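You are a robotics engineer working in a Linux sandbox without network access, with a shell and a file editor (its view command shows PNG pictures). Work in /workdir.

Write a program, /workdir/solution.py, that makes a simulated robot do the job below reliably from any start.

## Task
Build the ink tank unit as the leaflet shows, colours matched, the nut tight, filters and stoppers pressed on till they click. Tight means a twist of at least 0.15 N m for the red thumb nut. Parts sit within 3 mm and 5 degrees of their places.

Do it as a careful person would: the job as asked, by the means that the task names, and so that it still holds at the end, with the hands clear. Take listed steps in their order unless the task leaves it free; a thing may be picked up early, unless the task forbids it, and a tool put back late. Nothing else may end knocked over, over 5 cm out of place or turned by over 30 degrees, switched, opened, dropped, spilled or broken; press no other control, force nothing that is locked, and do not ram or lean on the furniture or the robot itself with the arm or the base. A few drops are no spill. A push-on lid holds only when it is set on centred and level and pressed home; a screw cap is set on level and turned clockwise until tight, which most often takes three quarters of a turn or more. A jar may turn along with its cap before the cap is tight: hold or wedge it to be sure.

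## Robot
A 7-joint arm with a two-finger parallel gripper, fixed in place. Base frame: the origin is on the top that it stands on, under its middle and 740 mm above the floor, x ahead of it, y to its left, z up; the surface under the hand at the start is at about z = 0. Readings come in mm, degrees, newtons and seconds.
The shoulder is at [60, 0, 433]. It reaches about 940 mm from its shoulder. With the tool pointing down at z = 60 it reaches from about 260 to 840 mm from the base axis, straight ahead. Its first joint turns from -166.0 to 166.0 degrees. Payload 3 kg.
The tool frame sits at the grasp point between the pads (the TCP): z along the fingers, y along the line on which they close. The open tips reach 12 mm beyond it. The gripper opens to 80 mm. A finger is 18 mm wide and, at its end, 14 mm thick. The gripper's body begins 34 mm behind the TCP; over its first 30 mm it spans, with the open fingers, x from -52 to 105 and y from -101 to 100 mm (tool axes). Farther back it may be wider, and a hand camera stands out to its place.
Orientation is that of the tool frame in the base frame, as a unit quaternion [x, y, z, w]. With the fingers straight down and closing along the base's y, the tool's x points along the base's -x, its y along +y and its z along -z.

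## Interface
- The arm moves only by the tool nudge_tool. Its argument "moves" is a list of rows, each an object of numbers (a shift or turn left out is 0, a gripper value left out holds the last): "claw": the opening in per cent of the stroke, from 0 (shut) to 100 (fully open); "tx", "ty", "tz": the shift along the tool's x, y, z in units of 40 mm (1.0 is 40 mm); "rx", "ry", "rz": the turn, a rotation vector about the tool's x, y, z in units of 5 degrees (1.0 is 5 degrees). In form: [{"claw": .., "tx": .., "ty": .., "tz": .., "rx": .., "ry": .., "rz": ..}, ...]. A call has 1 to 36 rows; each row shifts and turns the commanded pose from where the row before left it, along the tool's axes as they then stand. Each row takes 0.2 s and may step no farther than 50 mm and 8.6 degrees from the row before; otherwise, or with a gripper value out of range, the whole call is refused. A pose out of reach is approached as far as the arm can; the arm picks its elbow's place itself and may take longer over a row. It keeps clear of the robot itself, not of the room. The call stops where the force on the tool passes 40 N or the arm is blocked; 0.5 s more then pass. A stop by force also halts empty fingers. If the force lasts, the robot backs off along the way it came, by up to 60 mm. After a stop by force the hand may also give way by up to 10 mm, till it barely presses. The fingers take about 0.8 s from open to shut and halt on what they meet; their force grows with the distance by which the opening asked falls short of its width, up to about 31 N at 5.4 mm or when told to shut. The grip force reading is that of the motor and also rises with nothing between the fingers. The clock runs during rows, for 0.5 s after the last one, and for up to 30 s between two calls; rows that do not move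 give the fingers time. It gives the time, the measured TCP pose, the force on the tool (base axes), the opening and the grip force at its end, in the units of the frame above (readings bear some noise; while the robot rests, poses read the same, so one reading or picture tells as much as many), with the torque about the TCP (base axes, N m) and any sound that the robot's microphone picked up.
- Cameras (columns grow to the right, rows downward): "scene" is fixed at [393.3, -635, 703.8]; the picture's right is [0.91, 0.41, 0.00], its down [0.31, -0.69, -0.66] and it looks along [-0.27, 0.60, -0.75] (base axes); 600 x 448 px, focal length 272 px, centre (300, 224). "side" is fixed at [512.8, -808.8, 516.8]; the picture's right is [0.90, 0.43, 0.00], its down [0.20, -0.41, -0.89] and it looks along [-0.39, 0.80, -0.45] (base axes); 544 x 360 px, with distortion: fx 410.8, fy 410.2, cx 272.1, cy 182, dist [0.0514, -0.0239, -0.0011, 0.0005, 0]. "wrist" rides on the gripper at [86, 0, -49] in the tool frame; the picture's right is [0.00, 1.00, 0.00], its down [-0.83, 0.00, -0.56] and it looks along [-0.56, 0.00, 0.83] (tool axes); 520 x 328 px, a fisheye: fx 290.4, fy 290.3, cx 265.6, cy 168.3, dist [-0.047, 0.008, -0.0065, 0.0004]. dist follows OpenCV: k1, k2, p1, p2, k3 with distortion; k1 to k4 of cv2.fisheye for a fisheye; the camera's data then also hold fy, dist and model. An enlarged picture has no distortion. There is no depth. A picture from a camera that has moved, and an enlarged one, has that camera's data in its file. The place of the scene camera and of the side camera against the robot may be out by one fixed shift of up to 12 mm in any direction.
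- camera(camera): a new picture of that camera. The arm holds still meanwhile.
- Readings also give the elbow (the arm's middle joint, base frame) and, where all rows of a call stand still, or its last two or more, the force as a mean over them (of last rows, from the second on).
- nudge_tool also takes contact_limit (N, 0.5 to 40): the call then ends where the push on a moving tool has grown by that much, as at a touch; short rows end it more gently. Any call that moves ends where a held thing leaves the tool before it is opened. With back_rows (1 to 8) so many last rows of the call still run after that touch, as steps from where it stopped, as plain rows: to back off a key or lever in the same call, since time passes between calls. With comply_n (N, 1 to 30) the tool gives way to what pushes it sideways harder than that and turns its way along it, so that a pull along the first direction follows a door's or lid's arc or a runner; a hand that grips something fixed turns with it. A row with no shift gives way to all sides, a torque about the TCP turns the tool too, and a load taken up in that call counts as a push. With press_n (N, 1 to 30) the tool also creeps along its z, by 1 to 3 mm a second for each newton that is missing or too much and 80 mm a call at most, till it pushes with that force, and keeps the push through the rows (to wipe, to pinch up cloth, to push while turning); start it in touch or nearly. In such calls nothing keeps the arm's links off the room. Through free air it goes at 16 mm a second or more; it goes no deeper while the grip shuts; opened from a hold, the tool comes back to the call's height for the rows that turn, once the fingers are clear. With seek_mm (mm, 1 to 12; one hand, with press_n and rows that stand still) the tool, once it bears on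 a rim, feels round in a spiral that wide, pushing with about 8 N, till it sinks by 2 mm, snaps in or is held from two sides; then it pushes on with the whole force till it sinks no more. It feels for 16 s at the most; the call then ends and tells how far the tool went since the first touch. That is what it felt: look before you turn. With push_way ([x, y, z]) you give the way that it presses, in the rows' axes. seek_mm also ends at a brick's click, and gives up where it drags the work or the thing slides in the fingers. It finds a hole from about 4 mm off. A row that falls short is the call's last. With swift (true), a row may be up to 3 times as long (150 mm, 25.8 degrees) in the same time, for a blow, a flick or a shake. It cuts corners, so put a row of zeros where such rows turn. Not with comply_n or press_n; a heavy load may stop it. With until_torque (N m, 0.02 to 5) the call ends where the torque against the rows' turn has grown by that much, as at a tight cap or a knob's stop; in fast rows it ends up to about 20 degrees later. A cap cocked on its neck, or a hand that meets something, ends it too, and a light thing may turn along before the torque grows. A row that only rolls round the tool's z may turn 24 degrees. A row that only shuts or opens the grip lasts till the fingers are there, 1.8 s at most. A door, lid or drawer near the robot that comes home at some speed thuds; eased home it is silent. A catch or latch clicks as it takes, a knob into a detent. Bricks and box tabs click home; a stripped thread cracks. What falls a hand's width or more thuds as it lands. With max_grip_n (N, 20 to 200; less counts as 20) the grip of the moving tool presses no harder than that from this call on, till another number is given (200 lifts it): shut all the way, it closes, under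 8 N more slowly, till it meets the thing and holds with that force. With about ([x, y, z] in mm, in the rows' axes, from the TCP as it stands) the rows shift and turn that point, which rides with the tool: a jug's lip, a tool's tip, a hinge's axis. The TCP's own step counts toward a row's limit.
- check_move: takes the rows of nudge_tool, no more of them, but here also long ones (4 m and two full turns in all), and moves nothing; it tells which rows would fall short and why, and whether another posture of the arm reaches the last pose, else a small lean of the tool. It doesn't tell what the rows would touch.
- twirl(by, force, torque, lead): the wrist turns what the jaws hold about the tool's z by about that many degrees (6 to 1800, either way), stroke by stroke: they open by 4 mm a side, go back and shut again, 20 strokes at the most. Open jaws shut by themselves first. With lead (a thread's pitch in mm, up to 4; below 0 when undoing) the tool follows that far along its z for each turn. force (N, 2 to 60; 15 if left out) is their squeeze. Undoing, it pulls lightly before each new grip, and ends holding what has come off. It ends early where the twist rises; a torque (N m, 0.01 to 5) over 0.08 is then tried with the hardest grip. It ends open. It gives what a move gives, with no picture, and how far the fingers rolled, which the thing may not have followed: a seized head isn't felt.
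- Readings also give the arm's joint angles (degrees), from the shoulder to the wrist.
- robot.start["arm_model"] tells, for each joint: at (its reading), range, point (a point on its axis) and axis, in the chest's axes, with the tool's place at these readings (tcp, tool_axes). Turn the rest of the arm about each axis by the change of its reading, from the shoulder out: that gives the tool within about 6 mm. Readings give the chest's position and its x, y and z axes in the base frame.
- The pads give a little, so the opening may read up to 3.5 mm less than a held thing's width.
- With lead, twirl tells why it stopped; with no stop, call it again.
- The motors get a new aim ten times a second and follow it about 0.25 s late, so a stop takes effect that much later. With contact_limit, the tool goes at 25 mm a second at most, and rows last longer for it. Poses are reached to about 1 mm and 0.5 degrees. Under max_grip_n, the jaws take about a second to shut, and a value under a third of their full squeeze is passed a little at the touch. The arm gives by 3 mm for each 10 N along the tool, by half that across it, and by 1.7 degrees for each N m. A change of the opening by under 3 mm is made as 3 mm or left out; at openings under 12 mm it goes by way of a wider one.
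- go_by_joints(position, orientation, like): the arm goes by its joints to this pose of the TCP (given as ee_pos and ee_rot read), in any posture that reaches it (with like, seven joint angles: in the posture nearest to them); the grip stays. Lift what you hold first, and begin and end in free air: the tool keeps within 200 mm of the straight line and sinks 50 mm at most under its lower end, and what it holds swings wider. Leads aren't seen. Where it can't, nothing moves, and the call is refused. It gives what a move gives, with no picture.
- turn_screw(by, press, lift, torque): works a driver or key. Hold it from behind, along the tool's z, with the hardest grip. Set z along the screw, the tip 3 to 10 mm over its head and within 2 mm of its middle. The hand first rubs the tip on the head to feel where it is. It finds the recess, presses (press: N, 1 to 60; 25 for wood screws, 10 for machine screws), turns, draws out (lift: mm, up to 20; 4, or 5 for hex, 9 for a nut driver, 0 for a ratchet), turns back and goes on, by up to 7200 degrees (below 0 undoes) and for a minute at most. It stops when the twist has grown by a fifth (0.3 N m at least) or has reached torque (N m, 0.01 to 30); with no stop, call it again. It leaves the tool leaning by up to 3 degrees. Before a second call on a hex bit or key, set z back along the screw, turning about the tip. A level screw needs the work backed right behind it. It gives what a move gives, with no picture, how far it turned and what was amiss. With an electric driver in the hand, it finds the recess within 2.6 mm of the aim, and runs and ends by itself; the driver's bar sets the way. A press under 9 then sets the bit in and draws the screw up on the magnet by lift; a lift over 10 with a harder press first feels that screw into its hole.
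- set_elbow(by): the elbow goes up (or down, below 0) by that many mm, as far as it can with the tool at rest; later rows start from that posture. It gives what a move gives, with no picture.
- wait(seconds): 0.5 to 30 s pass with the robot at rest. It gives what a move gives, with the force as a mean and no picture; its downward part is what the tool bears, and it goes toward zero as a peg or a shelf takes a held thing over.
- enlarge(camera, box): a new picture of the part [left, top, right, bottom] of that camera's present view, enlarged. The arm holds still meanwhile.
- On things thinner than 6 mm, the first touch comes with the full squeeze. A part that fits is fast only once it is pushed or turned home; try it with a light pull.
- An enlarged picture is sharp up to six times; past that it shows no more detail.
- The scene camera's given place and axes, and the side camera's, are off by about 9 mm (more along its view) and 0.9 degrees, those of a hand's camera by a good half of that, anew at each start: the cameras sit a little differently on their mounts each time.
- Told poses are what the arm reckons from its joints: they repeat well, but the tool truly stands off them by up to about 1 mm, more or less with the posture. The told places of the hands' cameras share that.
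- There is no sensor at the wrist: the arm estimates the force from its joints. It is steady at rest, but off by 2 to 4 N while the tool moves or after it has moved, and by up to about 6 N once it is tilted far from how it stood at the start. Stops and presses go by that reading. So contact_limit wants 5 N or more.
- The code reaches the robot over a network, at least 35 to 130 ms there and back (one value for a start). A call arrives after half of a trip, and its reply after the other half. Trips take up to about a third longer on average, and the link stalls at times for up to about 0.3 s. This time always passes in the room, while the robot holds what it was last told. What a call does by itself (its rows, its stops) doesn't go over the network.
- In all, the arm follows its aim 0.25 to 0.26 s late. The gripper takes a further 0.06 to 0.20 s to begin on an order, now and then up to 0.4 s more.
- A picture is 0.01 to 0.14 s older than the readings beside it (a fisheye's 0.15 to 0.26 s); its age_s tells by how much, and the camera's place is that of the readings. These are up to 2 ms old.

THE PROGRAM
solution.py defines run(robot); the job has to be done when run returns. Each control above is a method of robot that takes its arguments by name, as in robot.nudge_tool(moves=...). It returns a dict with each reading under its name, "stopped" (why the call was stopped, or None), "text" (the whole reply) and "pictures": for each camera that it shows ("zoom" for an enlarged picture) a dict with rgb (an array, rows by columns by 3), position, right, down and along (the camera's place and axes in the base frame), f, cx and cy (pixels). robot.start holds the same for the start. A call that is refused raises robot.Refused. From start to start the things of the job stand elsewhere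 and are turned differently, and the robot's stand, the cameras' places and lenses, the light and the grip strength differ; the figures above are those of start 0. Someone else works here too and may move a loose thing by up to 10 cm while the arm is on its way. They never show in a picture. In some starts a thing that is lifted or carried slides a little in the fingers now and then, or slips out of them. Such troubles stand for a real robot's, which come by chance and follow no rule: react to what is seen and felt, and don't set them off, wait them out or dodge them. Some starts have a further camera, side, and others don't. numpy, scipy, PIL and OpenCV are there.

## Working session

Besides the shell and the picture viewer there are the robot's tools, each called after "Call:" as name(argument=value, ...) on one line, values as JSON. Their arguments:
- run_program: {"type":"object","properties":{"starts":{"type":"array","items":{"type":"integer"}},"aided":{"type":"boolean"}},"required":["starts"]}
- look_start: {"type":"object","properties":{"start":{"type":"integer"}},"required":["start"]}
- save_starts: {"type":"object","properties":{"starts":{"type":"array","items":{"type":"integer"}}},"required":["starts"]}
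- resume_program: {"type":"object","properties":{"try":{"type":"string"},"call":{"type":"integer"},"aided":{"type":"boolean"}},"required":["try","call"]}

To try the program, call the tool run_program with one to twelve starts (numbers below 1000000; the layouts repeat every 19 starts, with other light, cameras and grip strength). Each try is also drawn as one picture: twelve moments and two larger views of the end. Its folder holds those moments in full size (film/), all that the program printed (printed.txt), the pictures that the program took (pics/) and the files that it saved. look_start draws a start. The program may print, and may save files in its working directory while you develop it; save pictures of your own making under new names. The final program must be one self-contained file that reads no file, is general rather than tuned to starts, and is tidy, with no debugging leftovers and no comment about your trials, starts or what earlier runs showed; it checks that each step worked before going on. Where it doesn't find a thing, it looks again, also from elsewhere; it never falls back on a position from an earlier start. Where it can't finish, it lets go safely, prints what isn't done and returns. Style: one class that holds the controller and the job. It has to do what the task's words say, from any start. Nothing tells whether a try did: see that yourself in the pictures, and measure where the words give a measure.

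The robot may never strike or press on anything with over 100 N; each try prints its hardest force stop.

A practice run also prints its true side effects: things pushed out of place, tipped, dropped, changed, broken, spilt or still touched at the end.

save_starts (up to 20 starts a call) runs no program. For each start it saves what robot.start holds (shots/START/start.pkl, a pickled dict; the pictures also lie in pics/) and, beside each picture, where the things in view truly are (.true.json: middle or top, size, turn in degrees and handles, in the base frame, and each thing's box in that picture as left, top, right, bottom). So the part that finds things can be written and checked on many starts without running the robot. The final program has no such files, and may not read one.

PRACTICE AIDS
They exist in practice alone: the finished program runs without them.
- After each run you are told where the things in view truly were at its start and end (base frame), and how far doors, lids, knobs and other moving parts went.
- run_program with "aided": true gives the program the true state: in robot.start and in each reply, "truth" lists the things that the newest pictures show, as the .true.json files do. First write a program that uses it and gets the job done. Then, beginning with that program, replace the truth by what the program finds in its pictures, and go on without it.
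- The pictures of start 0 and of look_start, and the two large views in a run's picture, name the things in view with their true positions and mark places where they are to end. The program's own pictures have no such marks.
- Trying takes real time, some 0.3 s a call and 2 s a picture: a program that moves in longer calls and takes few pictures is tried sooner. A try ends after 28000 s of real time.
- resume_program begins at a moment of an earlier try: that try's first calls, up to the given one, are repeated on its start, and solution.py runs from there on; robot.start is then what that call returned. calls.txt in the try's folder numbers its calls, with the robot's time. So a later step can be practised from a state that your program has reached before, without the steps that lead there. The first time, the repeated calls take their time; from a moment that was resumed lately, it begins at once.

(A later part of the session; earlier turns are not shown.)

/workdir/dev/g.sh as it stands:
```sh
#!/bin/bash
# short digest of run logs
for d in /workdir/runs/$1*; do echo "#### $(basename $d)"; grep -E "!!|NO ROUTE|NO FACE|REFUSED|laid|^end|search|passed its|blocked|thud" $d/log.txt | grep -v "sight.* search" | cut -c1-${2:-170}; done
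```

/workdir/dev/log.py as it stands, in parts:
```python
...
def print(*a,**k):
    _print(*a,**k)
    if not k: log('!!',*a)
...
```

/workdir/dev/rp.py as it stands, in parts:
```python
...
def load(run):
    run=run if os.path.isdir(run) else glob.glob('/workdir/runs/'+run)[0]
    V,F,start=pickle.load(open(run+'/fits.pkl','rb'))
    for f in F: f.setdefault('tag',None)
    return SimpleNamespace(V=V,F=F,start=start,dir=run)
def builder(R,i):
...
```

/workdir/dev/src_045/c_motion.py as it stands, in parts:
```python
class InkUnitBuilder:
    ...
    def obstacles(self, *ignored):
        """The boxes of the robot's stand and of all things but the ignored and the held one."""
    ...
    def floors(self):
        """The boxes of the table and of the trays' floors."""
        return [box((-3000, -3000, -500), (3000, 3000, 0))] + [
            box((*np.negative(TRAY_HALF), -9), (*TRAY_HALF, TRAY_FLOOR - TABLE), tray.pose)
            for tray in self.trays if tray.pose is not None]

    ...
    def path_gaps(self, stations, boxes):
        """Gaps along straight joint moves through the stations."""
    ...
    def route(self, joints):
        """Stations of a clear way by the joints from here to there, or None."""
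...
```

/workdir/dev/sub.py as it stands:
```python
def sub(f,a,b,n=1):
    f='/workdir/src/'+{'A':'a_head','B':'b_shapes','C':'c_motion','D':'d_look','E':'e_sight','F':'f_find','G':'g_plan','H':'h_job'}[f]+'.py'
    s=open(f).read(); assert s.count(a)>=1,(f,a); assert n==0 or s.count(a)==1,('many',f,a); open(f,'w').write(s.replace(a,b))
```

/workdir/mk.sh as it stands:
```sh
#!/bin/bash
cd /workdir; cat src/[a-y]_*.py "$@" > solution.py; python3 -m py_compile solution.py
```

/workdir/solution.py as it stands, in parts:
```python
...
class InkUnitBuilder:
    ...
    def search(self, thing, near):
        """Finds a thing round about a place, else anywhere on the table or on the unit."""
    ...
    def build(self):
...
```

```bash
cd /workdir && cp -r src dev/src_046 && cat dev/sub.py && python3 - <<'EOF'
import sys; sys.path.insert(0,'/workdir/dev')
from sub import sub
sub('C','''        """Stations of a clear way by the joints from here to there, or None."""
''','''        """Stations of a clear way by the joints from here to there, or None.

        It tries ways over the top first; if none of them is clear, it bends the best one about.
        """
''')
sub('C','''        best, best_gap = None, 0.0
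        for way in ways:
            stations = [ends[0], *way, ends[1]]
''','''        best, best_gap, chance = None, -np.inf, np.random.default_rng(len(self.refused))

        def bent():
            for _ in range(200):
                if best_gap < 3:
                    way = np.array(best[1:-1] or [ends.mean(axis=0)])
                    way[chance.integers(len(way))] += chance.normal(0, 8, 7)
                    yield np.clip(way, self.limits[:, 0] + 2, self.limits[:, 1] - 2)

        for way in chain(ways, bent()):
            stations = [ends[0], *way, ends[1]]
''')
sub('C','''                best, best_gap = stations, least
        return best
''','''                best, best_gap = stations, least
        return best if best_gap > 0 else None
''')
sub('A','from itertools import compress, islice, product','from itertools import chain, compress, islice, product')
EOF
cat > /tmp/r1.py <<'EOF'
import sys; sys.path.insert(0,'/workdir/dev')
from rp import *
import time
R=load('046_start64')
b=builder(R,62); t=b.things['cyan tank']; 
b2=builder(R,63)
t.grip=b2.things['cyan tank'].grip; t.width=50; b.held=t; b.gap=50.1
for j0,j1 in (([22.4,23.4,14.5,169.5,-15.4,-21.1,-40.3],[-29.5,10.5,32.2,162.6,-132.2,-11.4,45.]),([6.2,12.8,27.1,172.,-28.4,-12.4,-30.],[16.9,20.,3.8,152.6,-2.6,21.4,-177.])):
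    b.joints=np.array(j0); j1=np.array(j1)
    t0=time.time(); st=b.route(j1); print(time.time()-t0)
    if st: print(np.array(st)); print(b.path_gaps(st,b.obstacles()+b.floors()).round().astype(int).tolist())
EOF
python3 /tmp/r1.py | cut -c1-400
```

```text
def sub(f,a,b,n=1):
    f='/workdir/src/'+{'A':'a_head','B':'b_shapes','C':'c_motion','D':'d_look','E':'e_sight','F':'f_find','G':'g_plan','H':'h_job'}[f]+'.py'
    s=open(f).read(); assert s.count(a)>=1,(f,a); assert n==0 or s.count(a)==1,('many',f,a); open(f,'w').write(s.replace(a,b))
1.7619657516479492
[[  22.4   23.4   14.5  169.5  -15.4  -21.1  -40.3]
 [  17.4    3.5    4.8  172.   -36.8    3.7  -30.6]
 [   9.1    3.9   -4.   147.6   -2.1   57.7   16.8]
 [ -29.5   10.5   32.2  162.6 -132.2  -11.4   45. ]
 [ -29.5   10.5   32.2  162.6 -132.2  -11.4   45. ]]
[10, 17, 20, 16, 12, 12, 21, 25, 25, 23, 17, 11, 11, 20, 25, 24, 22, 21, 18, 14, 15, 19, 22, 25, 25, 25, 25, 25, 25, 25, 25, 25, 25, 25, 25, 25, 25, 25, 25, 25, 25, 25, 25, 25, 25, 25, 25, 25, 25, 25, 25, 24, 21, 18, 19, 20, 21, 23, 24, 22, 21, 20, 21, 17, 18, 18, 18, 18]
1.967111349105835
[[   6.2   12.8   27.1  172.   -28.4  -12.4  -30. ]
 [ -91.1   88.4  138.1  171.3  -36.5   44.5    1.2]
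 [  15.   -24.6    9.8  145.3    2.7   64.1 -181. ]
 [  16.9   20.     3.8  152.6   -2.6   21.4 -177. ]]
[10, 10, 10, 11, 11, 11, 10, 11, 22, 24, 23, 22, 20, 19, 17, 16, 14, 13, 12, 11, 10, 10, 10, 11, 11, 13, 14, 16, 17, 18, 20, 22, 24, 25, 25, 25, 25, 25, 25, 21, 21, 25, 25, 25, 25, 25, 25, 25, 25, 25, 25, 25, 25, 25, 25, 25, 25, 25, 25, 25, 25, 21, 15, 14, 20, 25, 25, 25, 25, 25, 25, 25, 25, 25, 25, 25, 25, 25, 25, 25, 25, 23, 22, 20, 17, 17, 18, 19, 19, 19, 20, 25, 25, 25, 25, 25, 25, 25, 25, 25,
```

```bash
cd /workdir && ls runs/046_start64; head -c 700 runs/046_start64/calls.txt; cat > /tmp/r2.py <<'EOF'
import sys; sys.path.insert(0,'/workdir/dev')
from rp import *
import time,glob
# routes between all logged successive postures: how wild do via points get?
for d in sorted(glob.glob('/workdir/runs/046_*')):
    if not os.path.exists(d+'/fits.pkl'): continue
    R=load(d); last=None; n=0; worst=[]; t0=time.time(); none=0
    for i,f in enumerate(R.F):
        j=f['state']['joints']
        if last is not None and np.abs(j-R.F[last]['state']['joints']).max()>3 and i>40:
            b=builder(R,last); st=b.route(j); n+=1
            if st is None: none+=1
            elif len(st)>2:
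                v=np.array(st[1:-1]); aside=np.abs(v[:,1]*np.sin(np.radians(v[:,2])))
                if np.abs(v[:,2]).max()>85 or v[:,1].min()<-40 or aside.max()>45: worst.append(np.array(st).round())
        last=i
    print(d[-11:],n,'none',none,'wild',len(worst),'%.0fs'%(time.time()-t0))
    for w in worst[:2]: print(w)
EOF
python3 /tmp/r2.py
```

```text
calls.txt
film
film.png
fits.pkl
log.txt
pics
printed.txt
solution.py
1 2.1 s go_by_joints
2 3.4 s nudge_tool
3 4.6 s wait
4 4.8 s enlarge
5 6.1 s nudge_tool
6 11.3 s wait
7 11.4 s enlarge
8 15.0 s go_by_joints
9 16.8 s go_by_joints
10 17.9 s wait
11 18.1 s enlarge
12 28.6 s go_by_joints
13 29.8 s wait
14 29.9 s enlarge
15 38.2 s go_by_joints
16 40.2 s go_by_joints
17 42.1 s go_by_joints
18 44.0 s go_by_joints
19 45.2 s wait
20 45.3 s enlarge
21 47.7 s go_by_joints
22 49.6 s go_by_joints
23 51.5 s go_by_joints
24 52.6 s wait
25 52.8 s enlarge
26 55.4 s go_by_joints
27 57.4 s go_by_joints
28 59.3 s go_by_joints
29 61.1 s go_by_joints
30 62.8 s go_by_joints
31 64.9 s go_by_joints
32 66.7 s go_by_joints
33 67.8 s wait
34 68.0 s enlarge
35 70.3 s go_by_joints
36 7046_start59 71 none 0 wild 0 14s
046_start60 66 none 0 wild 0 9s
046_start61 58 none 0 wild 0 7s
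046_start62 67 none 0 wild 0 13s
046_start64 69 none 0 wild 0 14s
046_start66 64 none 0 wild 0 7s
046_start67 72 none 0 wild 1 10s
[[   4.   33.   -3.  159.    4.   32.   -4.]
 [ -20.  -44.  -38.  168.  -32.   54. -110.]
 [ -20.   12.  -20.  166.   53.    5. -172.]]
046_start71 63 none 0 wild 2 6s
[[ -16.   51.   -4.  102. -137.   24.  -21.]
 [  -9.   26.  -15.  115. -114.   12.  -47.]
 [ -29.  -10.    0.  145.    0.   45.  -47.]
 [-110.   49.   76.  156.  -40.    8.  -48.]
 [ -95.   47.   42.  167.  -43.  -17.  -64.]]
[[ -95.   47.   42.  167.  -43.  -17.  -64.]
 [-110.   49.   76.  156.  -40.    8.  -48.]
 [ -28.   45.   -4.   76.    3.   59.   68.]
 [ -28.   56.   -3.   75.    3.   49.   68.]]
046_start72 78 none 0 wild 0 11s
046_start74 76 none 0 wild 0 16s
046_start75 69 none 0 wild 0 5s
```

```bash
cd /workdir && python3 - <<'EOF'
import sys; sys.path.insert(0,'/workdir/dev')
from sub import sub
sub('C','''            between = np.array([0, -10, 0, 145, 0, 45, 0]) + above''','''            above = np.where(np.abs(above - ends)[:, :3].max(axis=1, keepdims=True) < 70, above, ends)
            between = np.array([0, -10, 0, 145, 0, 45, 0]) + above''')
EOF
python3 /tmp/r1.py | cut -c1-300; python3 /tmp/r2.py | grep start; sed -n '/def route/,/def hop/p' src/c_motion.py
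```

```text
1.7598862648010254
[[  22.4   23.4   14.5  169.5  -15.4  -21.1  -40.3]
 [  17.4    3.5    4.8  172.   -36.8    3.7  -30.6]
 [   9.1    3.9   -4.   147.6   -2.1   57.7   16.8]
 [ -29.5   10.5   32.2  162.6 -132.2  -11.4   45. ]
 [ -29.5   10.5   32.2  162.6 -132.2  -11.4   45. ]]
[10, 17, 20, 16, 12, 12, 21, 25, 25, 23, 17, 11, 11, 20, 25, 24, 22, 21, 18, 14, 15, 19, 22, 25, 25, 25, 25, 25, 25, 25, 25, 25, 25, 25, 25, 25, 25, 25, 25, 25, 25, 25, 25, 25, 25, 25, 25, 25, 25, 25, 25, 24, 21, 18, 19, 20, 21, 23, 24, 22, 21, 20, 21, 17, 18, 18, 18, 18]
0.3720858097076416
[[   6.2   12.8   27.1  172.   -28.4  -12.4  -30. ]
 [  36.6  -20.4   13.5  172.    33.4   67.6 -168.9]
 [  16.9   20.     3.8  152.6   -2.6   21.4 -177. ]]
[10, 19, 24, 23, 24, 25, 25, 25, 25, 25, 25, 25, 25, 25, 25, 25, 25, 25, 25, 25, 25, 25, 25, 25, 25, 25, 25, 25, 25, 25, 25, 25, 25, 25, 25, 25, 25, 25, 25, 25, 25, 25, 25, 25, 25, 25, 25, 25, 25, 25, 25, 25, 25, 25, 25, 25, 25, 25, 25, 25]
046_start59 71 none 0 wild 0 10s
046_start60 66 none 0 wild 0 8s
046_start61 58 none 0 wild 0 6s
046_start62 67 none 0 wild 0 12s
046_start64 69 none 0 wild 0 13s
046_start66 64 none 0 wild 0 7s
046_start67 72 none 0 wild 1 12s
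046_start71 63 none 0 wild 2 8s
046_start72 78 none 0 wild 0 14s
046_start74 76 none 0 wild 0 21s
046_start75 69 none 0 wild 0 7s
    def route(self, joints):
        """Stations of a clear way by the joints from here to there, or None.

        It tries ways over the top first; if none of them is clear, it bends the best one about.
        """
        boxes = self.obstacles() + self.floors()
        ends = np.array([self.joints, joints])
        tools = self.forward(ends)[0]
        ways = [[]]
        for out, height in product((0, 90), (150, 200, 260, 330, 400)):
            lifts = [pose((*out * unit(tool[:2, 3] - self.pivots[0, :2]), max(0.0, height - tool[2, 3]))) @ tool for tool in tools]
            above, reached = self.follow(lifts, ends)
            for side in np.flatnonzero(~reached):
                lifts[side][:2, 3] = self.pivots[0, :2] + 450 * unit(lifts[side][:2, 3] - self.pivots[0, :2])
                above[side] = self.follow([lifts[side]], ends[side])[0][0]
            above = np.where(np.abs(above - ends)[:, :3].max(axis=1, keepdims=True) < 70, above, ends)
            between = np.array([0, -10, 0, 145, 0, 45, 0]) + above * (1, 0, 0, 0, 0, 0, 1)
            between[:, 0] += above[:, 2]
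            ways += [[above[0]], [above[1]], list(above), [above[0], between.mean(axis=0), above[1]],
                     [above[0], *between, above[1]]]
        best, best_gap, chance = None, -np.inf, np.random.default_rng(len(self.refused))

        def bent():
            for _ in range(200):
                if best_gap < 3:
                    way = np.array(best[1:-1] or [ends.mean(axis=0)])
                    way[chance.integers(len(way))] += chance.normal(0, 8, 7)
                    yield np.clip(way, self.limits[:, 0] + 2, self.limits[:, 1] - 2)

        for way in chain(ways, bent()):
            stations = [ends[0], *way, ends[1]]
            gaps = self.path_gaps(stations, boxes)
            count = np.arange(len(gaps))
            wanted = np.minimum(np.minimum(gaps[0] - 1 + 2 * count, gaps[-1] - 1 + 2 * count[::-1]), 25)
            if np.all(gaps >= wanted):
                return stations
            least = np.min(gaps - np.minimum(wanted, min(gaps[0], gaps[-1], 9) - 1.5))
            if least > best_gap:
                best, best_gap = stations, least
        return best if best_gap > 0 else None

    def hop(self, joints, halvings=3):
```

```bash
cd /workdir && sed -i 's/if best_gap < 3:/if best_gap < 1:/' src/c_motion.py && ./mk.sh dev/log.py
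```

```text
(no output)
```

Call:
run_program(starts=[76,77,82,84,87,88,89,92,83,80])

```text
start 76: the program ran to its end; ended at 1564 s after 800 calls; force stops 0; side effects: none; picture: runs/047_start76/film.png
truly, at the start (base frame, mm): ink tank holder middle [266.0, 50.0, 53.0], turned -90.0 degrees; cyan ink tank middle [269.0, 240.0, 48.0], turned -90.0 degrees; magenta ink tank middle [359.0, 147.0, 42.0], turned -34.0 degrees; yellow ink tank middle [195.0, 240.0, 48.0], turned -90.0 degrees; black ink tank middle [365.0, 27.0, 42.0], turned -120.0 degrees; clamp bar middle [286.0, 360.0, 19.0], turned 0.0 degrees; cyan stopper middle [122.0, -309.0, 8.0], turned 23.0 degrees; cyan air filter middle [396.0, -314.0, 14.0], turned -83.0 degrees; magenta stopper middle [41.0, -248.0, 8.0], turned -74.0 degrees; magenta air filter middle [331.0, -328.0, 14.0], turned -118.0 degrees; yellow stopper middle [103.0, -172.0, 8.0], turned 0.0 degrees; yellow air filter middle [356.0, -160.0, 14.0], turned -18.0 degrees; black stopper middle [218.0, -410.0, 8.0], turned 26.0 degrees; black air filter middle [416.0, -236.0, 14.0], turned -157.0 degrees; red thumb nut middle [333.0, -306.0, 14.0], turned 105.0 degrees; ink unit leaflet middle [586.0, 50.0, 133.0], turned -90.0 degrees
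truly, at the end (base frame, mm): ink tank holder middle [266.0, 49.0, 53.0], turned -90.0 degrees; cyan ink tank middle [267.0, 127.0, 51.0], turned -91.0 degrees; magenta ink tank middle [266.0, 81.0, 51.0], turned -90.0 degrees; yellow ink tank middle [266.0, 17.0, 51.0], turned -90.0 degrees; black ink tank middle [265.0, -29.0, 51.0], turned -90.0 degrees; clamp bar middle [266.0, 49.0, 90.0], turned 89.0 degrees; cyan stopper middle [251.0, 127.0, 96.0], turned 151.0 degrees; cyan air filter middle [283.0, 127.0, 97.0], turned -31.0 degrees; magenta stopper middle [250.0, 81.0, 96.0], turned -105.0 degrees; magenta air filter middle [282.0, 81.0, 97.0], turned -2.0 degrees; yellow stopper middle [250.0, 17.0, 96.0], turned 176.0 degrees; yellow air filter middle [282.0, 17.0, 97.0], turned -19.0 degrees; black stopper middle [249.0, -29.0, 96.0], turned 0.0 degrees; black air filter middle [281.0, -29.0, 97.0], turned 11.0 degrees; red thumb nut middle [266.0, 49.0, 102.0], turned -153.0 degrees; ink unit leaflet middle [586.0, 50.0, 133.0], turned -90.0 degrees
The ink tank unit is built.

start 77: the program ran to its end; ended at 1220 s after 649 calls; force stops 0; side effects: none; picture: runs/047_start77/film.png
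truly, at the start (base frame, mm): ink tank holder middle [500.0, 216.0, 53.0], turned 0.0 degrees; cyan ink tank middle [310.0, 219.0, 48.0], turned 0.0 degrees; magenta ink tank middle [287.0, 294.0, 48.0], turned -70.0 degrees; yellow ink tank middle [248.0, 191.0, 48.0], turned -162.0 degrees; black ink tank middle [478.0, 319.0, 42.0], turned 170.0 degrees; clamp bar middle [190.0, 236.0, 19.0], turned 90.0 degrees; cyan stopper middle [785.0, 27.0, 8.0], turned -115.0 degrees; cyan air filter middle [814.0, 286.0, 15.0], turned 82.0 degrees; magenta stopper middle [716.0, -9.0, 8.0], turned 46.0 degrees; magenta air filter middle [799.0, 361.0, 15.0], turned 14.0 degrees; yellow stopper middle [723.0, 197.0, 14.0], turned -159.0 degrees; yellow air filter middle [691.0, 311.0, 15.0], turned -110.0 degrees; black stopper middle [702.0, 38.0, 8.0], turned -112.0 degrees; black air filter middle [833.0, 322.0, 15.0], turned 61.0 degrees; red thumb nut middle [792.0, 222.0, 14.0], turned -178.0 degrees; ink unit leaflet middle [500.0, 536.0, 133.0], turned 0.0 degrees
truly, at the end (base frame, mm): ink tank holder middle [498.0, 215.0, 53.0], turned 0.0 degrees; cyan ink tank middle [421.0, 215.0, 51.0], turned 0.0 degrees; magenta ink tank middle [466.0, 215.0, 51.0], turned 0.0 degrees; yellow ink tank middle [531.0, 215.0, 51.0], turned 0.0 degrees; black ink tank middle [577.0, 214.0, 51.0], turned 0.0 degrees; clamp bar middle [499.0, 215.0, 90.0], turned 0.0 degrees; cyan stopper middle [421.0, 199.0, 96.0], turned 124.0 degrees; cyan air filter middle [421.0, 231.0, 97.0], turned 67.0 degrees; magenta stopper middle [466.0, 199.0, 96.0], turned -109.0 degrees; magenta air filter middle [466.0, 231.0, 97.0], turned 88.0 degrees; yellow stopper middle [531.0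, 199.0, 96.0], turned -59.0 degrees; yellow air filter middle [531.0, 231.0, 97.0], turned 90.0 degrees; black stopper middle [577.0, 198.0, 96.0], turned -91.0 degrees; black air filter middle [577.0, 230.0, 97.0], turned 68.0 degrees; red thumb nut middle [498.0, 215.0, 102.0], turned -106.0 degrees; ink tank tray middle [210.0, 256.0, 7.0], turned 0.0 degrees
The ink tank unit is built.

start 82: the program ran to its end; ended at 1521 s after 840 calls; force stops 0; side effects: none; picture: runs/047_start82/film.png
truly, at the start (base frame, mm): ink tank holder middle [266.0, 50.0, 53.0], turned -90.0 degrees; cyan ink tank middle [247.0, 296.0, 48.0], turned 81.0 degrees; magenta ink tank middle [415.0, 69.0, 42.0], turned -126.0 degrees; yellow ink tank middle [195.0, 240.0, 48.0], turned -90.0 degrees; black ink tank middle [371.0, 142.0, 42.0], turned 99.0 degrees; clamp bar middle [286.0, 360.0, 19.0], turned 0.0 degrees; cyan stopper middle [232.0, -395.0, 9.0], turned -91.0 degrees; cyan air filter middle [379.0, -259.0, 15.0], turned -39.0 degrees; magenta stopper middle [58.0, -204.0, 8.0], turned -102.0 degrees; magenta air filter middle [366.0, -300.0, 15.0], turned 5.0 degrees; yellow stopper middle [1.0, -199.0, 8.0], turned -149.0 degrees; yellow air filter middle [407.0, -19.0, 9.0], turned -98.0 degrees; black stopper middle [174.0, -320.0, 14.0], turned -78.0 degrees; black air filter middle [319.0, -288.0, 15.0], turned 143.0 degrees; red thumb nut middle [382.0, -218.0, 14.0], turned 23.0 degrees; ink unit leaflet middle [582.0, 30.0, 133.0], turned -91.0 degrees
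truly, at the end (base frame, mm): ink tank holder middle [266.0, 50.0, 53.0], turned -90.0 degrees; cyan ink tank middle [266.0, 129.0, 51.0], turned -90.0 degrees; magenta ink tank middle [266.0, 83.0, 51.0], turned -90.0 degrees; yellow ink tank middle [266.0, 19.0, 51.0], turned -90.0 degrees; black ink tank middle [266.0, -27.0, 51.0], turned -90.0 degrees; clamp bar middle [266.0, 50.0, 90.0], turned -90.0 degrees; cyan stopper middle [250.0, 129.0, 96.0], turned -10.0 degrees; cyan air filter middle [282.0, 129.0, 97.0], turned -71.0 degrees; magenta stopper middle [250.0, 83.0, 96.0], turned -83.0 degrees; magenta air filter middle [282.0, 83.0, 97.0], turned 19.0 degrees; yellow stopper middle [250.0, 19.0, 96.0], turned 119.0 degrees; yellow air filter middle [282.0, 19.0, 97.0], turned -40.0 degrees; black stopper middle [250.0, -27.0, 96.0], turned 11.0 degrees; black air filter middle [282.0, -27.0, 97.0], turned 12.0 degrees; red thumb nut middle [266.0, 50.0, 102.0], turned -180.0 degrees; ink unit leaflet middle [582.0, 30.0, 133.0], turned -91.0 degrees
The ink tank unit is built.

start 84: the program ran to its end; ended at 1579 s after 816 calls; force stops 0; side effects: none; picture: runs/047_start84/film.png
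truly, at the start (base frame, mm): ink tank holder middle [266.0, 50.0, 53.0], turned -90.0 degrees; cyan ink tank middle [269.0, 240.0, 48.0], turned -90.0 degrees; magenta ink tank middle [411.0, -32.0, 42.0], turned -129.0 degrees; yellow ink tank middle [195.0, 240.0, 48.0], turned -90.0 degrees; black ink tank middle [397.0, 101.0, 42.0], turned 127.0 degrees; clamp bar middle [286.0, 360.0, 19.0], turned 0.0 degrees; cyan stopper middle [241.0, -250.0, 14.0], turned 42.0 degrees; cyan air filter middle [298.0, -218.0, 14.0], turned -81.0 degrees; magenta stopper middle [79.0, -407.0, 8.0], turned 91.0 degrees; magenta air filter middle [363.0, -355.0, 15.0], turned 53.0 degrees; yellow stopper middle [139.0, -215.0, 8.0], turned -103.0 degrees; yellow air filter middle [362.0, 29.0, 9.0], turned -18.0 degrees; black stopper middle [15.0, -313.0, 8.0], turned -53.0 degrees; black air filter middle [399.0, -232.0, 15.0], turned -54.0 degrees; red thumb nut middle [320.0, -307.0, 14.0], turned -122.0 degrees; ink unit leaflet middle [586.0, 50.0, 133.0], turned -90.0 degrees
truly, at the end (base frame, mm): ink tank holder middle [265.0, 51.0, 53.0], turned -90.0 degrees; cyan ink tank middle [265.0, 129.0, 51.0], turned -90.0 degrees; magenta ink tank middle [264.0, 83.0, 51.0], turned -90.0 degrees; yellow ink tank middle [265.0, 19.0, 51.0], turned -90.0 degrees; black ink tank middle [265.0, -27.0, 51.0], turned -90.0 degrees; clamp bar middle [265.0, 51.0, 90.0], turned 90.0 degrees; cyan stopper middle [249.0, 128.0, 96.0], turned -14.0 degrees; cyan air filter middle [281.0, 129.0, 97.0], turned 11.0 degrees; magenta stopper middle [248.0, 83.0, 96.0], turned 49.0 degrees; magenta air filter middle [280.0, 83.0, 97.0], turned -134.0 degrees; yellow stopper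 middle [249.0, 19.0, 96.0], turned 106.0 degrees; yellow air filter middle [281.0, 19.0, 97.0], turned 3.0 degrees; black stopper middle [249.0, -27.0, 96.0], turned -24.0 degrees; black air filter middle [281.0, -27.0, 97.0], turned 10.0 degrees; red thumb nut middle [265.0, 51.0, 102.0], turned 74.0 degrees; ink unit leaflet middle [586.0, 50.0, 133.0], turned -90.0 degrees
Trouble with the magenta stopper: the magenta stopper is no longer where it was.
The ink tank unit is built.

start 87: the program ran to its end; ended at 1713 s after 948 calls; force stops 0; side effects: none; picture: runs/047_start87/film.png
truly, at the start (base frame, mm): ink tank holder middle [266.0, 150.0, 53.0], turned -90.0 degrees; cyan ink tank middle [222.0, 408.0, 48.0], turned -167.0 degrees; magenta ink tank middle [366.0, 156.0, 42.0], turned -62.0 degrees; yellow ink tank middle [195.0, 340.0, 48.0], turned -90.0 degrees; black ink tank middle [320.0, 336.0, 48.0], turned -61.0 degrees; clamp bar middle [286.0, 460.0, 19.0], turned 0.0 degrees; cyan stopper middle [239.0, -137.0, 14.0], turned 36.0 degrees; cyan air filter middle [352.0, -119.0, 15.0], turned 126.0 degrees; magenta stopper middle [175.0, -103.0, 14.0], turned 8.0 degrees; magenta air filter middle [346.0, -298.0, 10.0], turned -34.0 degrees; yellow stopper middle [207.0, -339.0, 8.0], turned 60.0 degrees; yellow air filter middle [397.0, 64.0, 9.0], turned -83.0 degrees; black stopper middle [103.0, -202.0, 8.0], turned 99.0 degrees; black air filter middle [428.0, -91.0, 15.0], turned 173.0 degrees; red thumb nut middle [351.0, -215.0, 14.0], turned -60.0 degrees; ink fittings tray middle [306.0, -140.0, 8.0], turned -90.0 degrees
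truly, at the end (base frame, mm): ink tank holder middle [265.0, 149.0, 53.0], turned -90.0 degrees; cyan ink tank middle [266.0, 227.0, 51.0], turned -90.0 degrees; magenta ink tank middle [266.0, 181.0, 51.0], turned -90.0 degrees; yellow ink tank middle [266.0, 117.0, 51.0], turned -90.0 degrees; black ink tank middle [265.0, 71.0, 51.0], turned -91.0 degrees; clamp bar middle [265.0, 149.0, 90.0], turned 90.0 degrees; cyan stopper middle [250.0, 227.0, 96.0], turned 11.0 degrees; cyan air filter middle [282.0, 227.0, 98.0], turned 11.0 degrees; magenta stopper middle [250.0, 181.0, 96.0], turned -165.0 degrees; magenta air filter middle [282.0, 181.0, 98.0], turned -73.0 degrees; yellow stopper middle [250.0, 117.0, 96.0], turned 159.0 degrees; yellow air filter middle [282.0, 117.0, 98.0], turned 120.0 degrees; black stopper middle [249.0, 71.0, 96.0], turned 0.0 degrees; black air filter middle [281.0, 70.0, 98.0], turned -12.0 degrees; red thumb nut middle [265.0, 149.0, 102.0], turned 121.0 degrees; ink unit leaflet middle [581.0, 158.0, 133.0], turned -91.0 degrees
Trouble with the yellow filter: the held thing left the tool.
Trouble with the magenta stopper: the held thing left the tool.
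Trouble with the magenta stopper: stopped in row 5: the held thing left the tool.
The ink tank unit is built.

start 88: the program ran to its end; ended at 1372 s after 749 calls; force stops 1, the hardest at 40 N; side effects: none; picture: runs/047_start88/film.png
truly, at the start (base frame, mm): ink tank holder middle [450.0, 266.0, 53.0], turned 0.0 degrees; cyan ink tank middle [260.0, 269.0, 48.0], turned 0.0 degrees; magenta ink tank middle [246.0, 392.0, 48.0], turned -28.0 degrees; yellow ink tank middle [260.0, 195.0, 48.0], turned 0.0 degrees; black ink tank middle [386.0, 401.0, 42.0], turned 14.0 degrees; clamp bar middle [140.0, 286.0, 19.0], turned 90.0 degrees; cyan stopper middle [798.0, 142.0, 8.0], turned -53.0 degrees; cyan air filter middle [718.0, 299.0, 14.0], turned -88.0 degrees; magenta stopper middle [862.0, 237.0, 14.0], turned -1.0 degrees; magenta air filter middle [806.0, 359.0, 14.0], turned 12.0 degrees; yellow stopper middle [705.0, 231.0, 14.0], turned 72.0 degrees; yellow air filter middle [491.0, 356.0, 9.0], turned -153.0 degrees; black stopper middle [746.0, 122.0, 8.0], turned -3.0 degrees; black air filter middle [690.0, 394.0, 14.0], turned -60.0 degrees; red thumb nut middle [833.0, 313.0, 14.0], turned 68.0 degrees; ink tank tray middle [160.0, 306.0, 7.0], turned 0.0 degrees
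truly, at the end (base frame, mm): ink tank holder middle [449.0, 265.0, 53.0], turned -1.0 degrees; cyan ink tank middle [371.0, 266.0, 51.0], turned -1.0 degrees; magenta ink tank middle [417.0, 265.0, 51.0], turned -1.0 degrees; yellow ink tank middle [481.0, 264.0, 51.0], turned -1.0 degrees; black ink tank middle [527.0, 264.0, 51.0], turned -1.0 degrees; clamp bar middle [450.0, 265.0, 90.0], turned 179.0 degrees; cyan stopper middle [371.0, 250.0, 96.0], turned 122.0 degrees; cyan air filter middle [372.0, 282.0, 97.0], turned 79.0 degrees; magenta stopper middle [416.0, 249.0, 96.0], turned -134.0 degrees; magenta air filter middle [417.0, 281.0, 97.0], turned 65.0 degrees; yellow stopper middle [481.0, 248.0, 96.0], turned 153.0 degrees; yellow air filter middle [482.0, 280.0, 97.0], turned 69.0 degrees; black stopper middle [527.0, 248.0, 96.0], turned -69.0 degrees; black air filter middle [527.0, 280.0, 97.0], turned 67.0 degrees; red thumb nut middle [449.0, 265.0, 102.0], turned 17.0 degrees; ink tank tray middle [160.0, 306.0, 7.0], turned 0.0 degrees
Trouble with the yellow stopper: the held thing left the tool.
Trouble with the yellow stopper: stopped in row 16: the force on the tool passed its limit at 40 N (the readings are from after the stop).
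Trouble with the yellow stopper: the yellow stopper can't be set in as it is held.
The ink tank unit is built.

start 89: the program ran to its end; ended at 1516 s after 805 calls; force stops 0; side effects: none; picture: runs/047_start89/film.png
truly, at the start (base frame, mm): ink tank holder middle [266.0, 50.0, 53.0], turned -90.0 degrees; cyan ink tank middle [107.0, 308.0, 42.0], turned -20.0 degrees; magenta ink tank middle [370.0, 99.0, 42.0], turned 15.0 degrees; yellow ink tank middle [240.0, 306.0, 48.0], turned 158.0 degrees; black ink tank middle [443.0, -1.0, 42.0], turned 141.0 degrees; clamp bar middle [286.0, 360.0, 19.0], turned 0.0 degrees; cyan stopper middle [188.0, -341.0, 14.0], turned -86.0 degrees; cyan air filter middle [325.0, -188.0, 14.0], turned 149.0 degrees; magenta stopper middle [244.0, -187.0, 14.0], turned -35.0 degrees; magenta air filter middle [400.0, -182.0, 14.0], turned -90.0 degrees; yellow stopper middle [61.0, -235.0, 8.0], turned -109.0 degrees; yellow air filter middle [358.0, 37.0, 9.0], turned 39.0 degrees; black stopper middle [164.0, -171.0, 14.0], turned -147.0 degrees; black air filter middle [349.0, -237.0, 14.0], turned -69.0 degrees; red thumb nut middle [389.0, -259.0, 14.0], turned 126.0 degrees; ink fittings tray middle [306.0, -240.0, 8.0], turned -90.0 degrees
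truly, at the end (base frame, mm): ink tank holder middle [266.0, 51.0, 53.0], turned -90.0 degrees; cyan ink tank middle [265.0, 129.0, 51.0], turned -89.0 degrees; magenta ink tank middle [266.0, 83.0, 51.0], turned -90.0 degrees; yellow ink tank middle [266.0, 20.0, 51.0], turned -90.0 degrees; black ink tank middle [266.0, -27.0, 51.0], turned -90.0 degrees; clamp bar middle [266.0, 51.0, 90.0], turned 91.0 degrees; cyan stopper middle [249.0, 129.0, 96.0], turned 102.0 degrees; cyan air filter middle [281.0, 129.0, 97.0], turned -11.0 degrees; magenta stopper middle [250.0, 83.0, 96.0], turned -141.0 degrees; magenta air filter middle [282.0, 83.0, 97.0], turned 13.0 degrees; yellow stopper middle [250.0, 20.0, 96.0], turned 151.0 degrees; yellow air filter middle [282.0, 20.0, 97.0], turned 3.0 degrees; black stopper middle [250.0, -27.0, 96.0], turned 12.0 degrees; black air filter middle [282.0, -27.0, 97.0], turned -12.0 degrees; red thumb nut middle [266.0, 51.0, 102.0], turned -37.0 degrees; ink unit leaflet middle [586.0, 50.0, 133.0], turned -90.0 degrees
The ink tank unit is built.

start 92: the program ran to its end; ended at 1336 s after 713 calls; force stops 0; side effects: none; picture: runs/047_start92/film.png
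truly, at the start (base frame, mm): ink tank holder middle [450.0, 266.0, 53.0], turned 0.0 degrees; cyan ink tank middle [260.0, 269.0, 48.0], turned 0.0 degrees; magenta ink tank middle [237.0, 380.0, 48.0], turned -48.0 degrees; yellow ink tank middle [260.0, 195.0, 48.0], turned 0.0 degrees; black ink tank middle [412.0, 401.0, 42.0], turned 107.0 degrees; clamp bar middle [140.0, 286.0, 19.0], turned 90.0 degrees; cyan stopper middle [862.0, 252.0, 14.0], turned -110.0 degrees; cyan air filter middle [813.0, 339.0, 15.0], turned -51.0 degrees; magenta stopper middle [754.0, 94.0, 8.0], turned 101.0 degrees; magenta air filter middle [713.0, 319.0, 15.0], turned -52.0 degrees; yellow stopper middle [702.0, 149.0, 15.0], turned 165.0 degrees; yellow air filter middle [620.0, 422.0, 15.0], turned -85.0 degrees; black stopper middle [791.0, 181.0, 14.0], turned -78.0 degrees; black air filter middle [777.0, 323.0, 15.0], turned 112.0 degrees; red thumb nut middle [726.0, 424.0, 14.0], turned 8.0 degrees; ink unit leaflet middle [450.0, 586.0, 133.0], turned 0.0 degrees
truly, at the end (base frame, mm): ink tank holder middle [449.0, 263.0, 53.0], turned -2.0 degrees; cyan ink tank middle [371.0, 265.0, 51.0], turned -2.0 degrees; magenta ink tank middle [417.0, 264.0, 51.0], turned -1.0 degrees; yellow ink tank middle [481.0, 261.0, 51.0], turned -2.0 degrees; black ink tank middle [527.0, 260.0, 51.0], turned -2.0 degrees; clamp bar middle [450.0, 262.0, 90.0], turned 179.0 degrees; cyan stopper middle [371.0, 249.0, 96.0], turned 99.0 degrees; cyan air filter middle [372.0, 281.0, 97.0], turned 99.0 degrees; magenta stopper middle [417.0, 248.0, 96.0], turned -106.0 degrees; magenta air filter middle [418.0, 280.0, 97.0], turned 85.0 degrees; yellow stopper middle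 [481.0, 246.0, 96.0], turned -14.0 degrees; yellow air filter middle [482.0, 277.0, 97.0], turned 67.0 degrees; black stopper middle [526.0, 244.0, 96.0], turned -22.0 degrees; black air filter middle [527.0, 276.0, 97.0], turned 37.0 degrees; red thumb nut middle [449.0, 263.0, 102.0], turned 119.0 degrees
The ink tank unit is built.

start 83: the program ran to its end; ended at 1581 s after 847 calls; force stops 0; side effects: none; picture: runs/047_start83/film.png
truly, at the start (base frame, mm): ink tank holder middle [266.0, 50.0, 53.0], turned -90.0 degrees; cyan ink tank middle [269.0, 240.0, 48.0], turned -90.0 degrees; magenta ink tank middle [352.0, 257.0, 48.0], turned -92.0 degrees; yellow ink tank middle [229.0, 300.0, 48.0], turned 81.0 degrees; black ink tank middle [370.0, 45.0, 42.0], turned -82.0 degrees; clamp bar middle [286.0, 360.0, 19.0], turned 0.0 degrees; cyan stopper middle [169.0, -410.0, 8.0], turned -129.0 degrees; cyan air filter middle [327.0, -331.0, 15.0], turned 68.0 degrees; magenta stopper middle [229.0, -412.0, 8.0], turned -33.0 degrees; magenta air filter middle [361.0, -211.0, 15.0], turned 105.0 degrees; yellow stopper middle [79.0, -207.0, 8.0], turned 63.0 degrees; yellow air filter middle [401.0, -9.0, 9.0], turned 161.0 degrees; black stopper middle [248.0, -357.0, 14.0], turned -79.0 degrees; black air filter middle [413.0, -263.0, 15.0], turned -81.0 degrees; red thumb nut middle [306.0, -403.0, 8.0], turned 155.0 degrees; ink fittings tray middle [306.0, -240.0, 8.0], turned -90.0 degrees
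truly, at the end (base frame, mm): ink tank holder middle [266.0, 49.0, 53.0], turned -90.0 degrees; cyan ink tank middle [266.0, 127.0, 51.0], turned -90.0 degrees; magenta ink tank middle [266.0, 81.0, 51.0], turned -91.0 degrees; yellow ink tank middle [266.0, 17.0, 51.0], turned -90.0 degrees; black ink tank middle [266.0, -28.0, 51.0], turned -90.0 degrees; clamp bar middle [266.0, 49.0, 90.0], turned 91.0 degrees; cyan stopper middle [250.0, 127.0, 96.0], turned -12.0 degrees; cyan air filter middle [282.0, 127.0, 97.0], turned 10.0 degrees; magenta stopper middle [250.0, 82.0, 96.0], turned -109.0 degrees; magenta air filter middle [282.0, 81.0, 97.0], turned 21.0 degrees; yellow stopper middle [250.0, 17.0, 96.0], turned 151.0 degrees; yellow air filter middle [282.0, 17.0, 97.0], turned -21.0 degrees; black stopper middle [250.0, -28.0, 96.0], turned 13.0 degrees; black air filter middle [282.0, -28.0, 97.0], turned -14.0 degrees; red thumb nut middle [266.0, 49.0, 102.0], turned 32.0 degrees; ink unit leaflet middle [586.0, 50.0, 133.0], turned -90.0 degrees
Trouble with the cyan tank: I find no clear way for the arm.
The ink tank unit is built.

start 80: the program ran to its end; ended at 1186 s after 628 calls; force stops 0; side effects: none; picture: runs/047_start80/film.png
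truly, at the start (base frame, mm): ink tank holder middle [400.0, 266.0, 53.0], turned 0.0 degrees; cyan ink tank middle [210.0, 269.0, 48.0], turned 0.0 degrees; magenta ink tank middle [436.0, 374.0, 42.0], turned -108.0 degrees; yellow ink tank middle [210.0, 195.0, 48.0], turned 0.0 degrees; black ink tank middle [332.0, 382.0, 42.0], turned -172.0 degrees; clamp bar middle [90.0, 286.0, 19.0], turned 90.0 degrees; cyan stopper middle [746.0, 249.0, 14.0], turned 91.0 degrees; cyan air filter middle [738.0, 297.0, 15.0], turned -107.0 degrees; magenta stopper middle [603.0, 75.0, 8.0], turned 118.0 degrees; magenta air filter middle [750.0, 384.0, 15.0], turned 86.0 degrees; yellow stopper middle [684.0, 179.0, 14.0], turned -147.0 degrees; yellow air filter middle [409.0, 448.0, 9.0], turned 60.0 degrees; black stopper middle [689.0, 235.0, 14.0], turned -86.0 degrees; black air filter middle [714.0, 343.0, 15.0], turned -12.0 degrees; red thumb nut middle [638.0, 298.0, 14.0], turned 140.0 degrees; ink fittings tray middle [698.0, 307.0, 8.0], turned 3.0 degrees
truly, at the end (base frame, mm): ink tank holder middle [399.0, 264.0, 53.0], turned -1.0 degrees; cyan ink tank middle [321.0, 265.0, 51.0], turned -1.0 degrees; magenta ink tank middle [368.0, 265.0, 51.0], turned -1.0 degrees; yellow ink tank middle [432.0, 263.0, 51.0], turned -1.0 degrees; black ink tank middle [478.0, 263.0, 51.0], turned -2.0 degrees; clamp bar middle [400.0, 264.0, 90.0], turned 179.0 degrees; cyan stopper middle [321.0, 249.0, 96.0], turned 102.0 degrees; cyan air filter middle [322.0, 281.0, 97.0], turned 78.0 degrees; magenta stopper middle [368.0, 249.0, 96.0], turned -101.0 degrees; magenta air filter middle [368.0, 281.0, 97.0], turned 109.0 degrees; yellow stopper middle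 [432.0, 247.0, 96.0], turned -72.0 degrees; yellow air filter middle [432.0, 279.0, 97.0], turned 78.0 degrees; black stopper middle [477.0, 247.0, 96.0], turned -79.0 degrees; black air filter middle [478.0, 279.0, 97.0], turned 68.0 degrees; red thumb nut middle [399.0, 264.0, 102.0], turned 158.0 degrees
The ink tank unit is built.
```

```bash
cd /workdir; dev/g.sh 047 | grep -v "laid\|REFUSED" | cut -c1-200; grep -n -B32 -A25 "passed its limit" runs/047_start88/log.txt | cut -c1-230 | head -80
```

```text
#### 047_start76
!! The ink tank unit is built.
end t 1564 cpu 325 calls 798
#### 047_start77
!! The ink tank unit is built.
end t 1220 cpu 197 calls 649
#### 047_start80
!! The ink tank unit is built.
end t 1186 cpu 206 calls 627
#### 047_start82
!! The ink tank unit is built.
end t 1521 cpu 247 calls 837
#### 047_start83
  NO ROUTE [ 22.5  23.4  13.6 169.5 -17.3 -21.1 -38.9] [ -28.8   10.6   31.1  162.5 -132.3  -11.6   45. ]
!! Trouble with the cyan tank: I find no clear way for the arm.
!! The ink tank unit is built.
end t 1581 cpu 321 calls 843
#### 047_start84
!! Trouble with the magenta stopper: the magenta stopper is no longer where it was.
!! The ink tank unit is built.
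end t 1579 cpu 256 calls 815
#### 047_start87
   #510 go_by_joints {} [382.9 168.6 223.6] F [ 2.3 -1.4  2.4] gap 0.0  heard: thud | stopped: the held thing left the tool 'thud'
!! Trouble with the yellow filter: the held thing left the tool.
   #724 go_by_joints {} [ 450.6 -205.9  327.1] F [-0.5 -2.8 -0.7] gap 0.0  heard: thud, thud | stopped: the held thing left the tool 'thud, thud'
!! Trouble with the magenta stopper: the held thing left the tool.
!! Trouble with the magenta stopper: stopped in row 5: the held thing left the tool.
!! The ink tank unit is built.
end t 1713 cpu 270 calls 944
#### 047_start88
   #627 go_by_joints {} [697.7 304.3 147.7] F [-1.7 -1.4 -2.6] gap 0.0  heard: thud | stopped: the held thing left the tool 'thud'
!! Trouble with the yellow stopper: the held thing left the tool.
   #652 nudge_tool {'contact_limit': 7.0} [255.4 388.3  20.9] F [-0.2  0.7  1.1] gap 13.8 [  55.   43.    4.  128.   42.   31. -162.] stops so far: 1, the hardest at 40 N
!! Trouble with the yellow stopper: stopped in row 16: the force on the tool passed its limit at 40 N (the readings are from after the stop).
!! Trouble with the yellow stopper: the yellow stopper can't be set in as it is held.
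!! The ink tank unit is built.
end t 1372 cpu 239 calls 749
#### 047_start89
!! The ink tank unit is built.
end t 1516 cpu 238 calls 803
#### 047_start92
!! The ink tank unit is built.
end t 1336 cpu 226 calls 713
469-  fit312 sight_unit magenta tank share 0.76 ev 4.3 moved [-0.1 -0.1 -0. ] [ 0.  -0.  -0.1] 
470-   #600 nudge_tool {'contact_limit': 7.0} [415.1 241.7 113.7] F [-1.  -2.7  1. ] gap 14.4   
471-  lower left 0.0
472-   #601 nudge_tool {'contact_limit': 7.0} [415.1 241.8 110. ] F [-1.2 -2.   0.6] gap 14.4  stopped in row 5: the force on the tool changed by as much as was asked 
473-  lower left 2.2
474-   #602 nudge_tool {'press_n': 28.0, 'seek_mm': 3} [415.2 240.7 108.2] F [-3.3 -4.1  1.7] gap 14.4  the tool went since the first touch: [0.0, -0.8, -1.7] | heard: snap | stopped in row 10: it sank and bears again, or is held 
475-  set_on done
476-== yellow stopper call 604 t 1127 cpu 194
477-  sight313 examine yellow stopper ['0.94/5.8', '0.94/5.8', '0.65/2.8'] [705.6 232.7  12.9] axis [-1.   0.3  0. ]  0.5s
478-  fit314 examine yellow stopper share 0.89 ev 5.3 moved [-0.4 -0.1 -0. ] [-0.  -0.  -0.4] 
479-  fit315 examine fittings tray share 0.84 ev 6.0 moved [ 1.4  0.1 -0.1] [ 0.   0.  -0.3] 
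480-  fit316 examine tank tray share 0.00 ev -0.0 moved [0. 0. 0.] [ 0. -0. -0.] 
481-  take317 None 0.2s
482-  take318 cost 13.5 w 16 tool z [0.66, -0.22, -0.72] at [697.3 235.2  21.8] part in hand [ 8.6 -0.  18.8] 3.5s
483-  fit319 close_on yellow stopper share 0.59 ev 1.4 moved [ 0.7 -0.3 -0. ] [0.  0.  0.8] 
484-   #621 nudge_tool {'contact_limit': 7.0} [698.4 235.1  22. ] F [-1.4 -0.4 -2.4] gap 24.3   
485-  lower left 0.0
486-   #622 nudge_tool {} [698.4 235.   22. ] F [-0.6 -0.8 -2.3] gap 14.1   
487-   #627 go_by_joints {} [697.7 304.3 147.7] F [-1.7 -1.4 -2.6] gap 0.0  heard: thud | stopped: the held thing left the tool 'thud'
488-!! Trouble with the yellow stopper: the held thing left the tool.
489-  RECOVER
490-== yellow stopper call 630 t 1165 cpu 200
491-  sight320 examine yellow stopper ['0.93/5.4', '0.90/5.1', '0.41/0.1'] [687.3 294.6  13.7] axis [-0.  0. -1.]  0.5s
492-  fit321 examine yellow stopper share 0.90 ev 5.2 moved [-0.1 -0.  -0. ] [ 0. -0. -0.] 
493-  fit322 examine fittings tray share 0.59 ev 1.2 moved [-0.3  0.  -0. ] [ 0.  -0.   0.1] 
494-  fit323 examine tank tray share 0.00 ev -0.0 moved [0. 0. 0.] [ 0. -0. -0.] 
495-  take324 None 0.1s
496-  take325 cost 6.1 w 16 tool z [0.25, -0.7, -0.67] at [686.4 296.8  21.7] part in hand [ 4.7  0.  -0.9] 3.8s
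497-  fit326 close_on yellow stopper share 0.70 ev 2.0 moved [ 0.2 -0.6 -0. ] [0. 0. 0.] 
498-   #643 nudge_tool {'contact_limit': 7.0} [686.5 296.2  20.8] F [-1.7  0.4  0.7] gap 24.0   
499-  lower left 0.0
500-   #644 nudge_tool {} [686.5 296.1  20.8] F [-1.9  0.2 -0.2] gap 13.8   
501:   #652 nudge_tool {'contact_limit': 7.0} [255.4 388.3  20.9] F [-0.2  0.7  1.1] gap 13.8 [  55.   43.    4.  128.   42.   31. -162.] stops so far: 1, the hardest at 40 N | stopped in row 16: the force on the tool passed its l
502:!! Trouble with the yellow stopper: stopped in row 16: the force on the tool passed its limit at 40 N (the readings are from after the stop).
503-  RECOVER
504-== yellow stopper call 655 t 1205 cpu 207
505-  sight327 examine holder ['0.69/11.3', '0.68/11.3', '0.26/-5.3'] [449.5 266.2  14. ] axis [0. 0. 1.]  22.0s
506-  fit328 examine holder share 0.64 ev 9.5 moved [ 0.3 -0.1 -0. ] [ 0.  -0.   0.1] 
507-  fit329 examine fittings tray share 0.80 ev 8.3 moved [-0.2  0.2 -0. ] [ 0.   0.  -0.1] 
508-  fit330 examine tank tray share 0.81 ev 7.4 moved [-1.4 -1.  -0.1] [-0.  0.  0.] 
509-!! Trouble with the yellow stopper: the yellow stopper can't be set in as it is held.
510-  RECOVER
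511-   #668 nudge_tool {'contact_limit': 7.0} [215.3 343.   20.5] F [-0.2 -1.3  0.7] gap 13.8  stops so far: 1, the hardest at 40 N | stopped in row 17: the force on the tool changed by as much as was asked 
512-  lower left 3.1
513-  laid
514-== black stopper call 670 t 1254 cpu 233
515-  sight331 examine black stopper ['0.92/5.9', '0.92/5.9', '0.63/2.4'] [744.2 122.2   7.4] axis [-1.   0.1 -0. ]  0.8s
516-  fit332 examine black stopper share 0.90 ev 5.6 moved [-0.1 -0.1 -0. ] [0.  0.  0.1] 
517-  fit333 examine fittings tray share 0.90 ev 4.8 moved [-0.  -0.6  0. ] [-0.  -0.   0.1] 
518-  fit334 examine tank tray share 0.00 ev -0.0 moved [0. 0. 0.] [-0. -0.  0.] 
519-  take335 cost 13.5 w 16 tool z [0.69, -0.04, -0.72] at [733.9 122.6  15.8] part in hand [10.1 -0.  20.2] 0.3s
520-  fit336 close_on black stopper share 0.89 ev 3.7 moved [ 0.8  0.1 -0. ] [ 0.   0.  -0.2] 
521-   #689 nudge_tool {'contact_limit': 7.0} [734.8 122.6  16.1] F [-1.4 -2.2 -1.7] gap 23.7  stops so far: 1, the hardest at 40 N 
522-  lower left 0.0
523-   #690 nudge_tool {} [734.8 122.6  16.1] F [-1.3 -2.1 -1.7] gap 13.5  stops so far: 1, the hardest at 40 N 
524-  fit337 check_grip black stopper share 0.85 ev 3.3 moved [-0.1  1.2  0.8] [ 0.4 -0.2 -0. ] 
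525-  fit338 sight_unit holder share 0.62 ev 4.6 moved [-0.7  0.2 -0.7] [-0.  0.  0.] 
526-  fit339 sight_unit holder share 0.62 ev 4.6 moved [-0.7  0.2 -0.8] [-0.  0.  0.] 
527-  fit340 sight_unit black tank share 0.77 ev 4.5 moved [0.1 0.1 0.3] [-0.1 -0.  -0.2] 
```

```bash
cd /workdir && python3 - <<'EOF'
import sys; sys.path.insert(0,'/workdir/dev')
from sub import sub
sub('C','''        self.robot = robot
''','''        self.robot = robot
        self.mishaps = (RuntimeError, ValueError, cv2.error, robot.Refused)
''')
sub('H','with suppress(RuntimeError, self.robot.Refused):','with suppress(*self.mishaps):')
sub('H','except (RuntimeError, self.robot.Refused) as trouble:','except self.mishaps as trouble:')
sub('H','''    def build(self):
        troubles = 0
''','''    def build(self):
        """The whole job, part by part in the leaflet's order."""
        troubles = 0
''')
EOF
./mk.sh && python3 - <<'EOF'
import ast,re,collections
s=open('/workdir/solution.py').read(); t=ast.parse(s)
names=collections.Counter(re.findall(r'[A-Za-z_]\w*',s))
defs=set()
for n in ast.walk(t):
    if isinstance(n,(ast.FunctionDef,ast.ClassDef)): defs.add(n.name)
    if isinstance(n,ast.alias): defs.add((n.asname or n.name).split('.')[0])
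    if isinstance(n,ast.Name) and isinstance(n.ctx,ast.Store): defs.add(n.id)
print('once:',[d for d in defs if names[d]<2])
# unused locals / params
for f in ast.walk(t):
    if isinstance(f,ast.FunctionDef):
        st={n.id for n in ast.walk(f) if isinstance(n,ast.Name) and isinstance(n.ctx,ast.Store)}|{a.arg for a in f.args.args}
        ld={n.id for n in ast.walk(f) if isinstance(n,ast.Name) and isinstance(n.ctx,ast.Load)}
        if st-ld-{'_'}: print(f.name,st-ld-{'_'})
L=[len(l) for l in s.split('\n')]; print(max(L),sum(l>120 for l in L),sum(l>130 for l in L),len(L))
print([l for l in s.split('\n') if re.search(r'\b(trial|start [0-9]|debug|earlier|truth|open\(|pickle|TODO)',l)])
print([f.name for f in ast.walk(t) if isinstance(f,ast.FunctionDef) and not ast.get_docstring(f)])
EOF
```

```text
once: ['__init__', 'run']
137 61 16 1881
['        trials = [((0, turn, 0), search, (1.2, 0.3, 1.2, 0.7, play, 0.7)) for turn, search, play in slips]', '        trials += [((x, 0, z), 2, (1.2, 1.2, 1.2, 6, 6, 6)) for x, z in product((-9, 9), repeat=2) if thing.kind in TURNED]', '        for turn, search, spread in trials:']
['unit', 'heading', 'raised', 'backed', 'on_tray', 'turned', 'corners', 'ring', 'on_axis', 'lathed', 'in_picture', 'best_of', 'run', '__init__', 'floor_at', 'nudge', 'rest', 'set_opening', 'go', 'middle', 'sweep_table', 'check_hold', 'rise', 'pick', 'bent', 'fit_from', 'set_down']
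```

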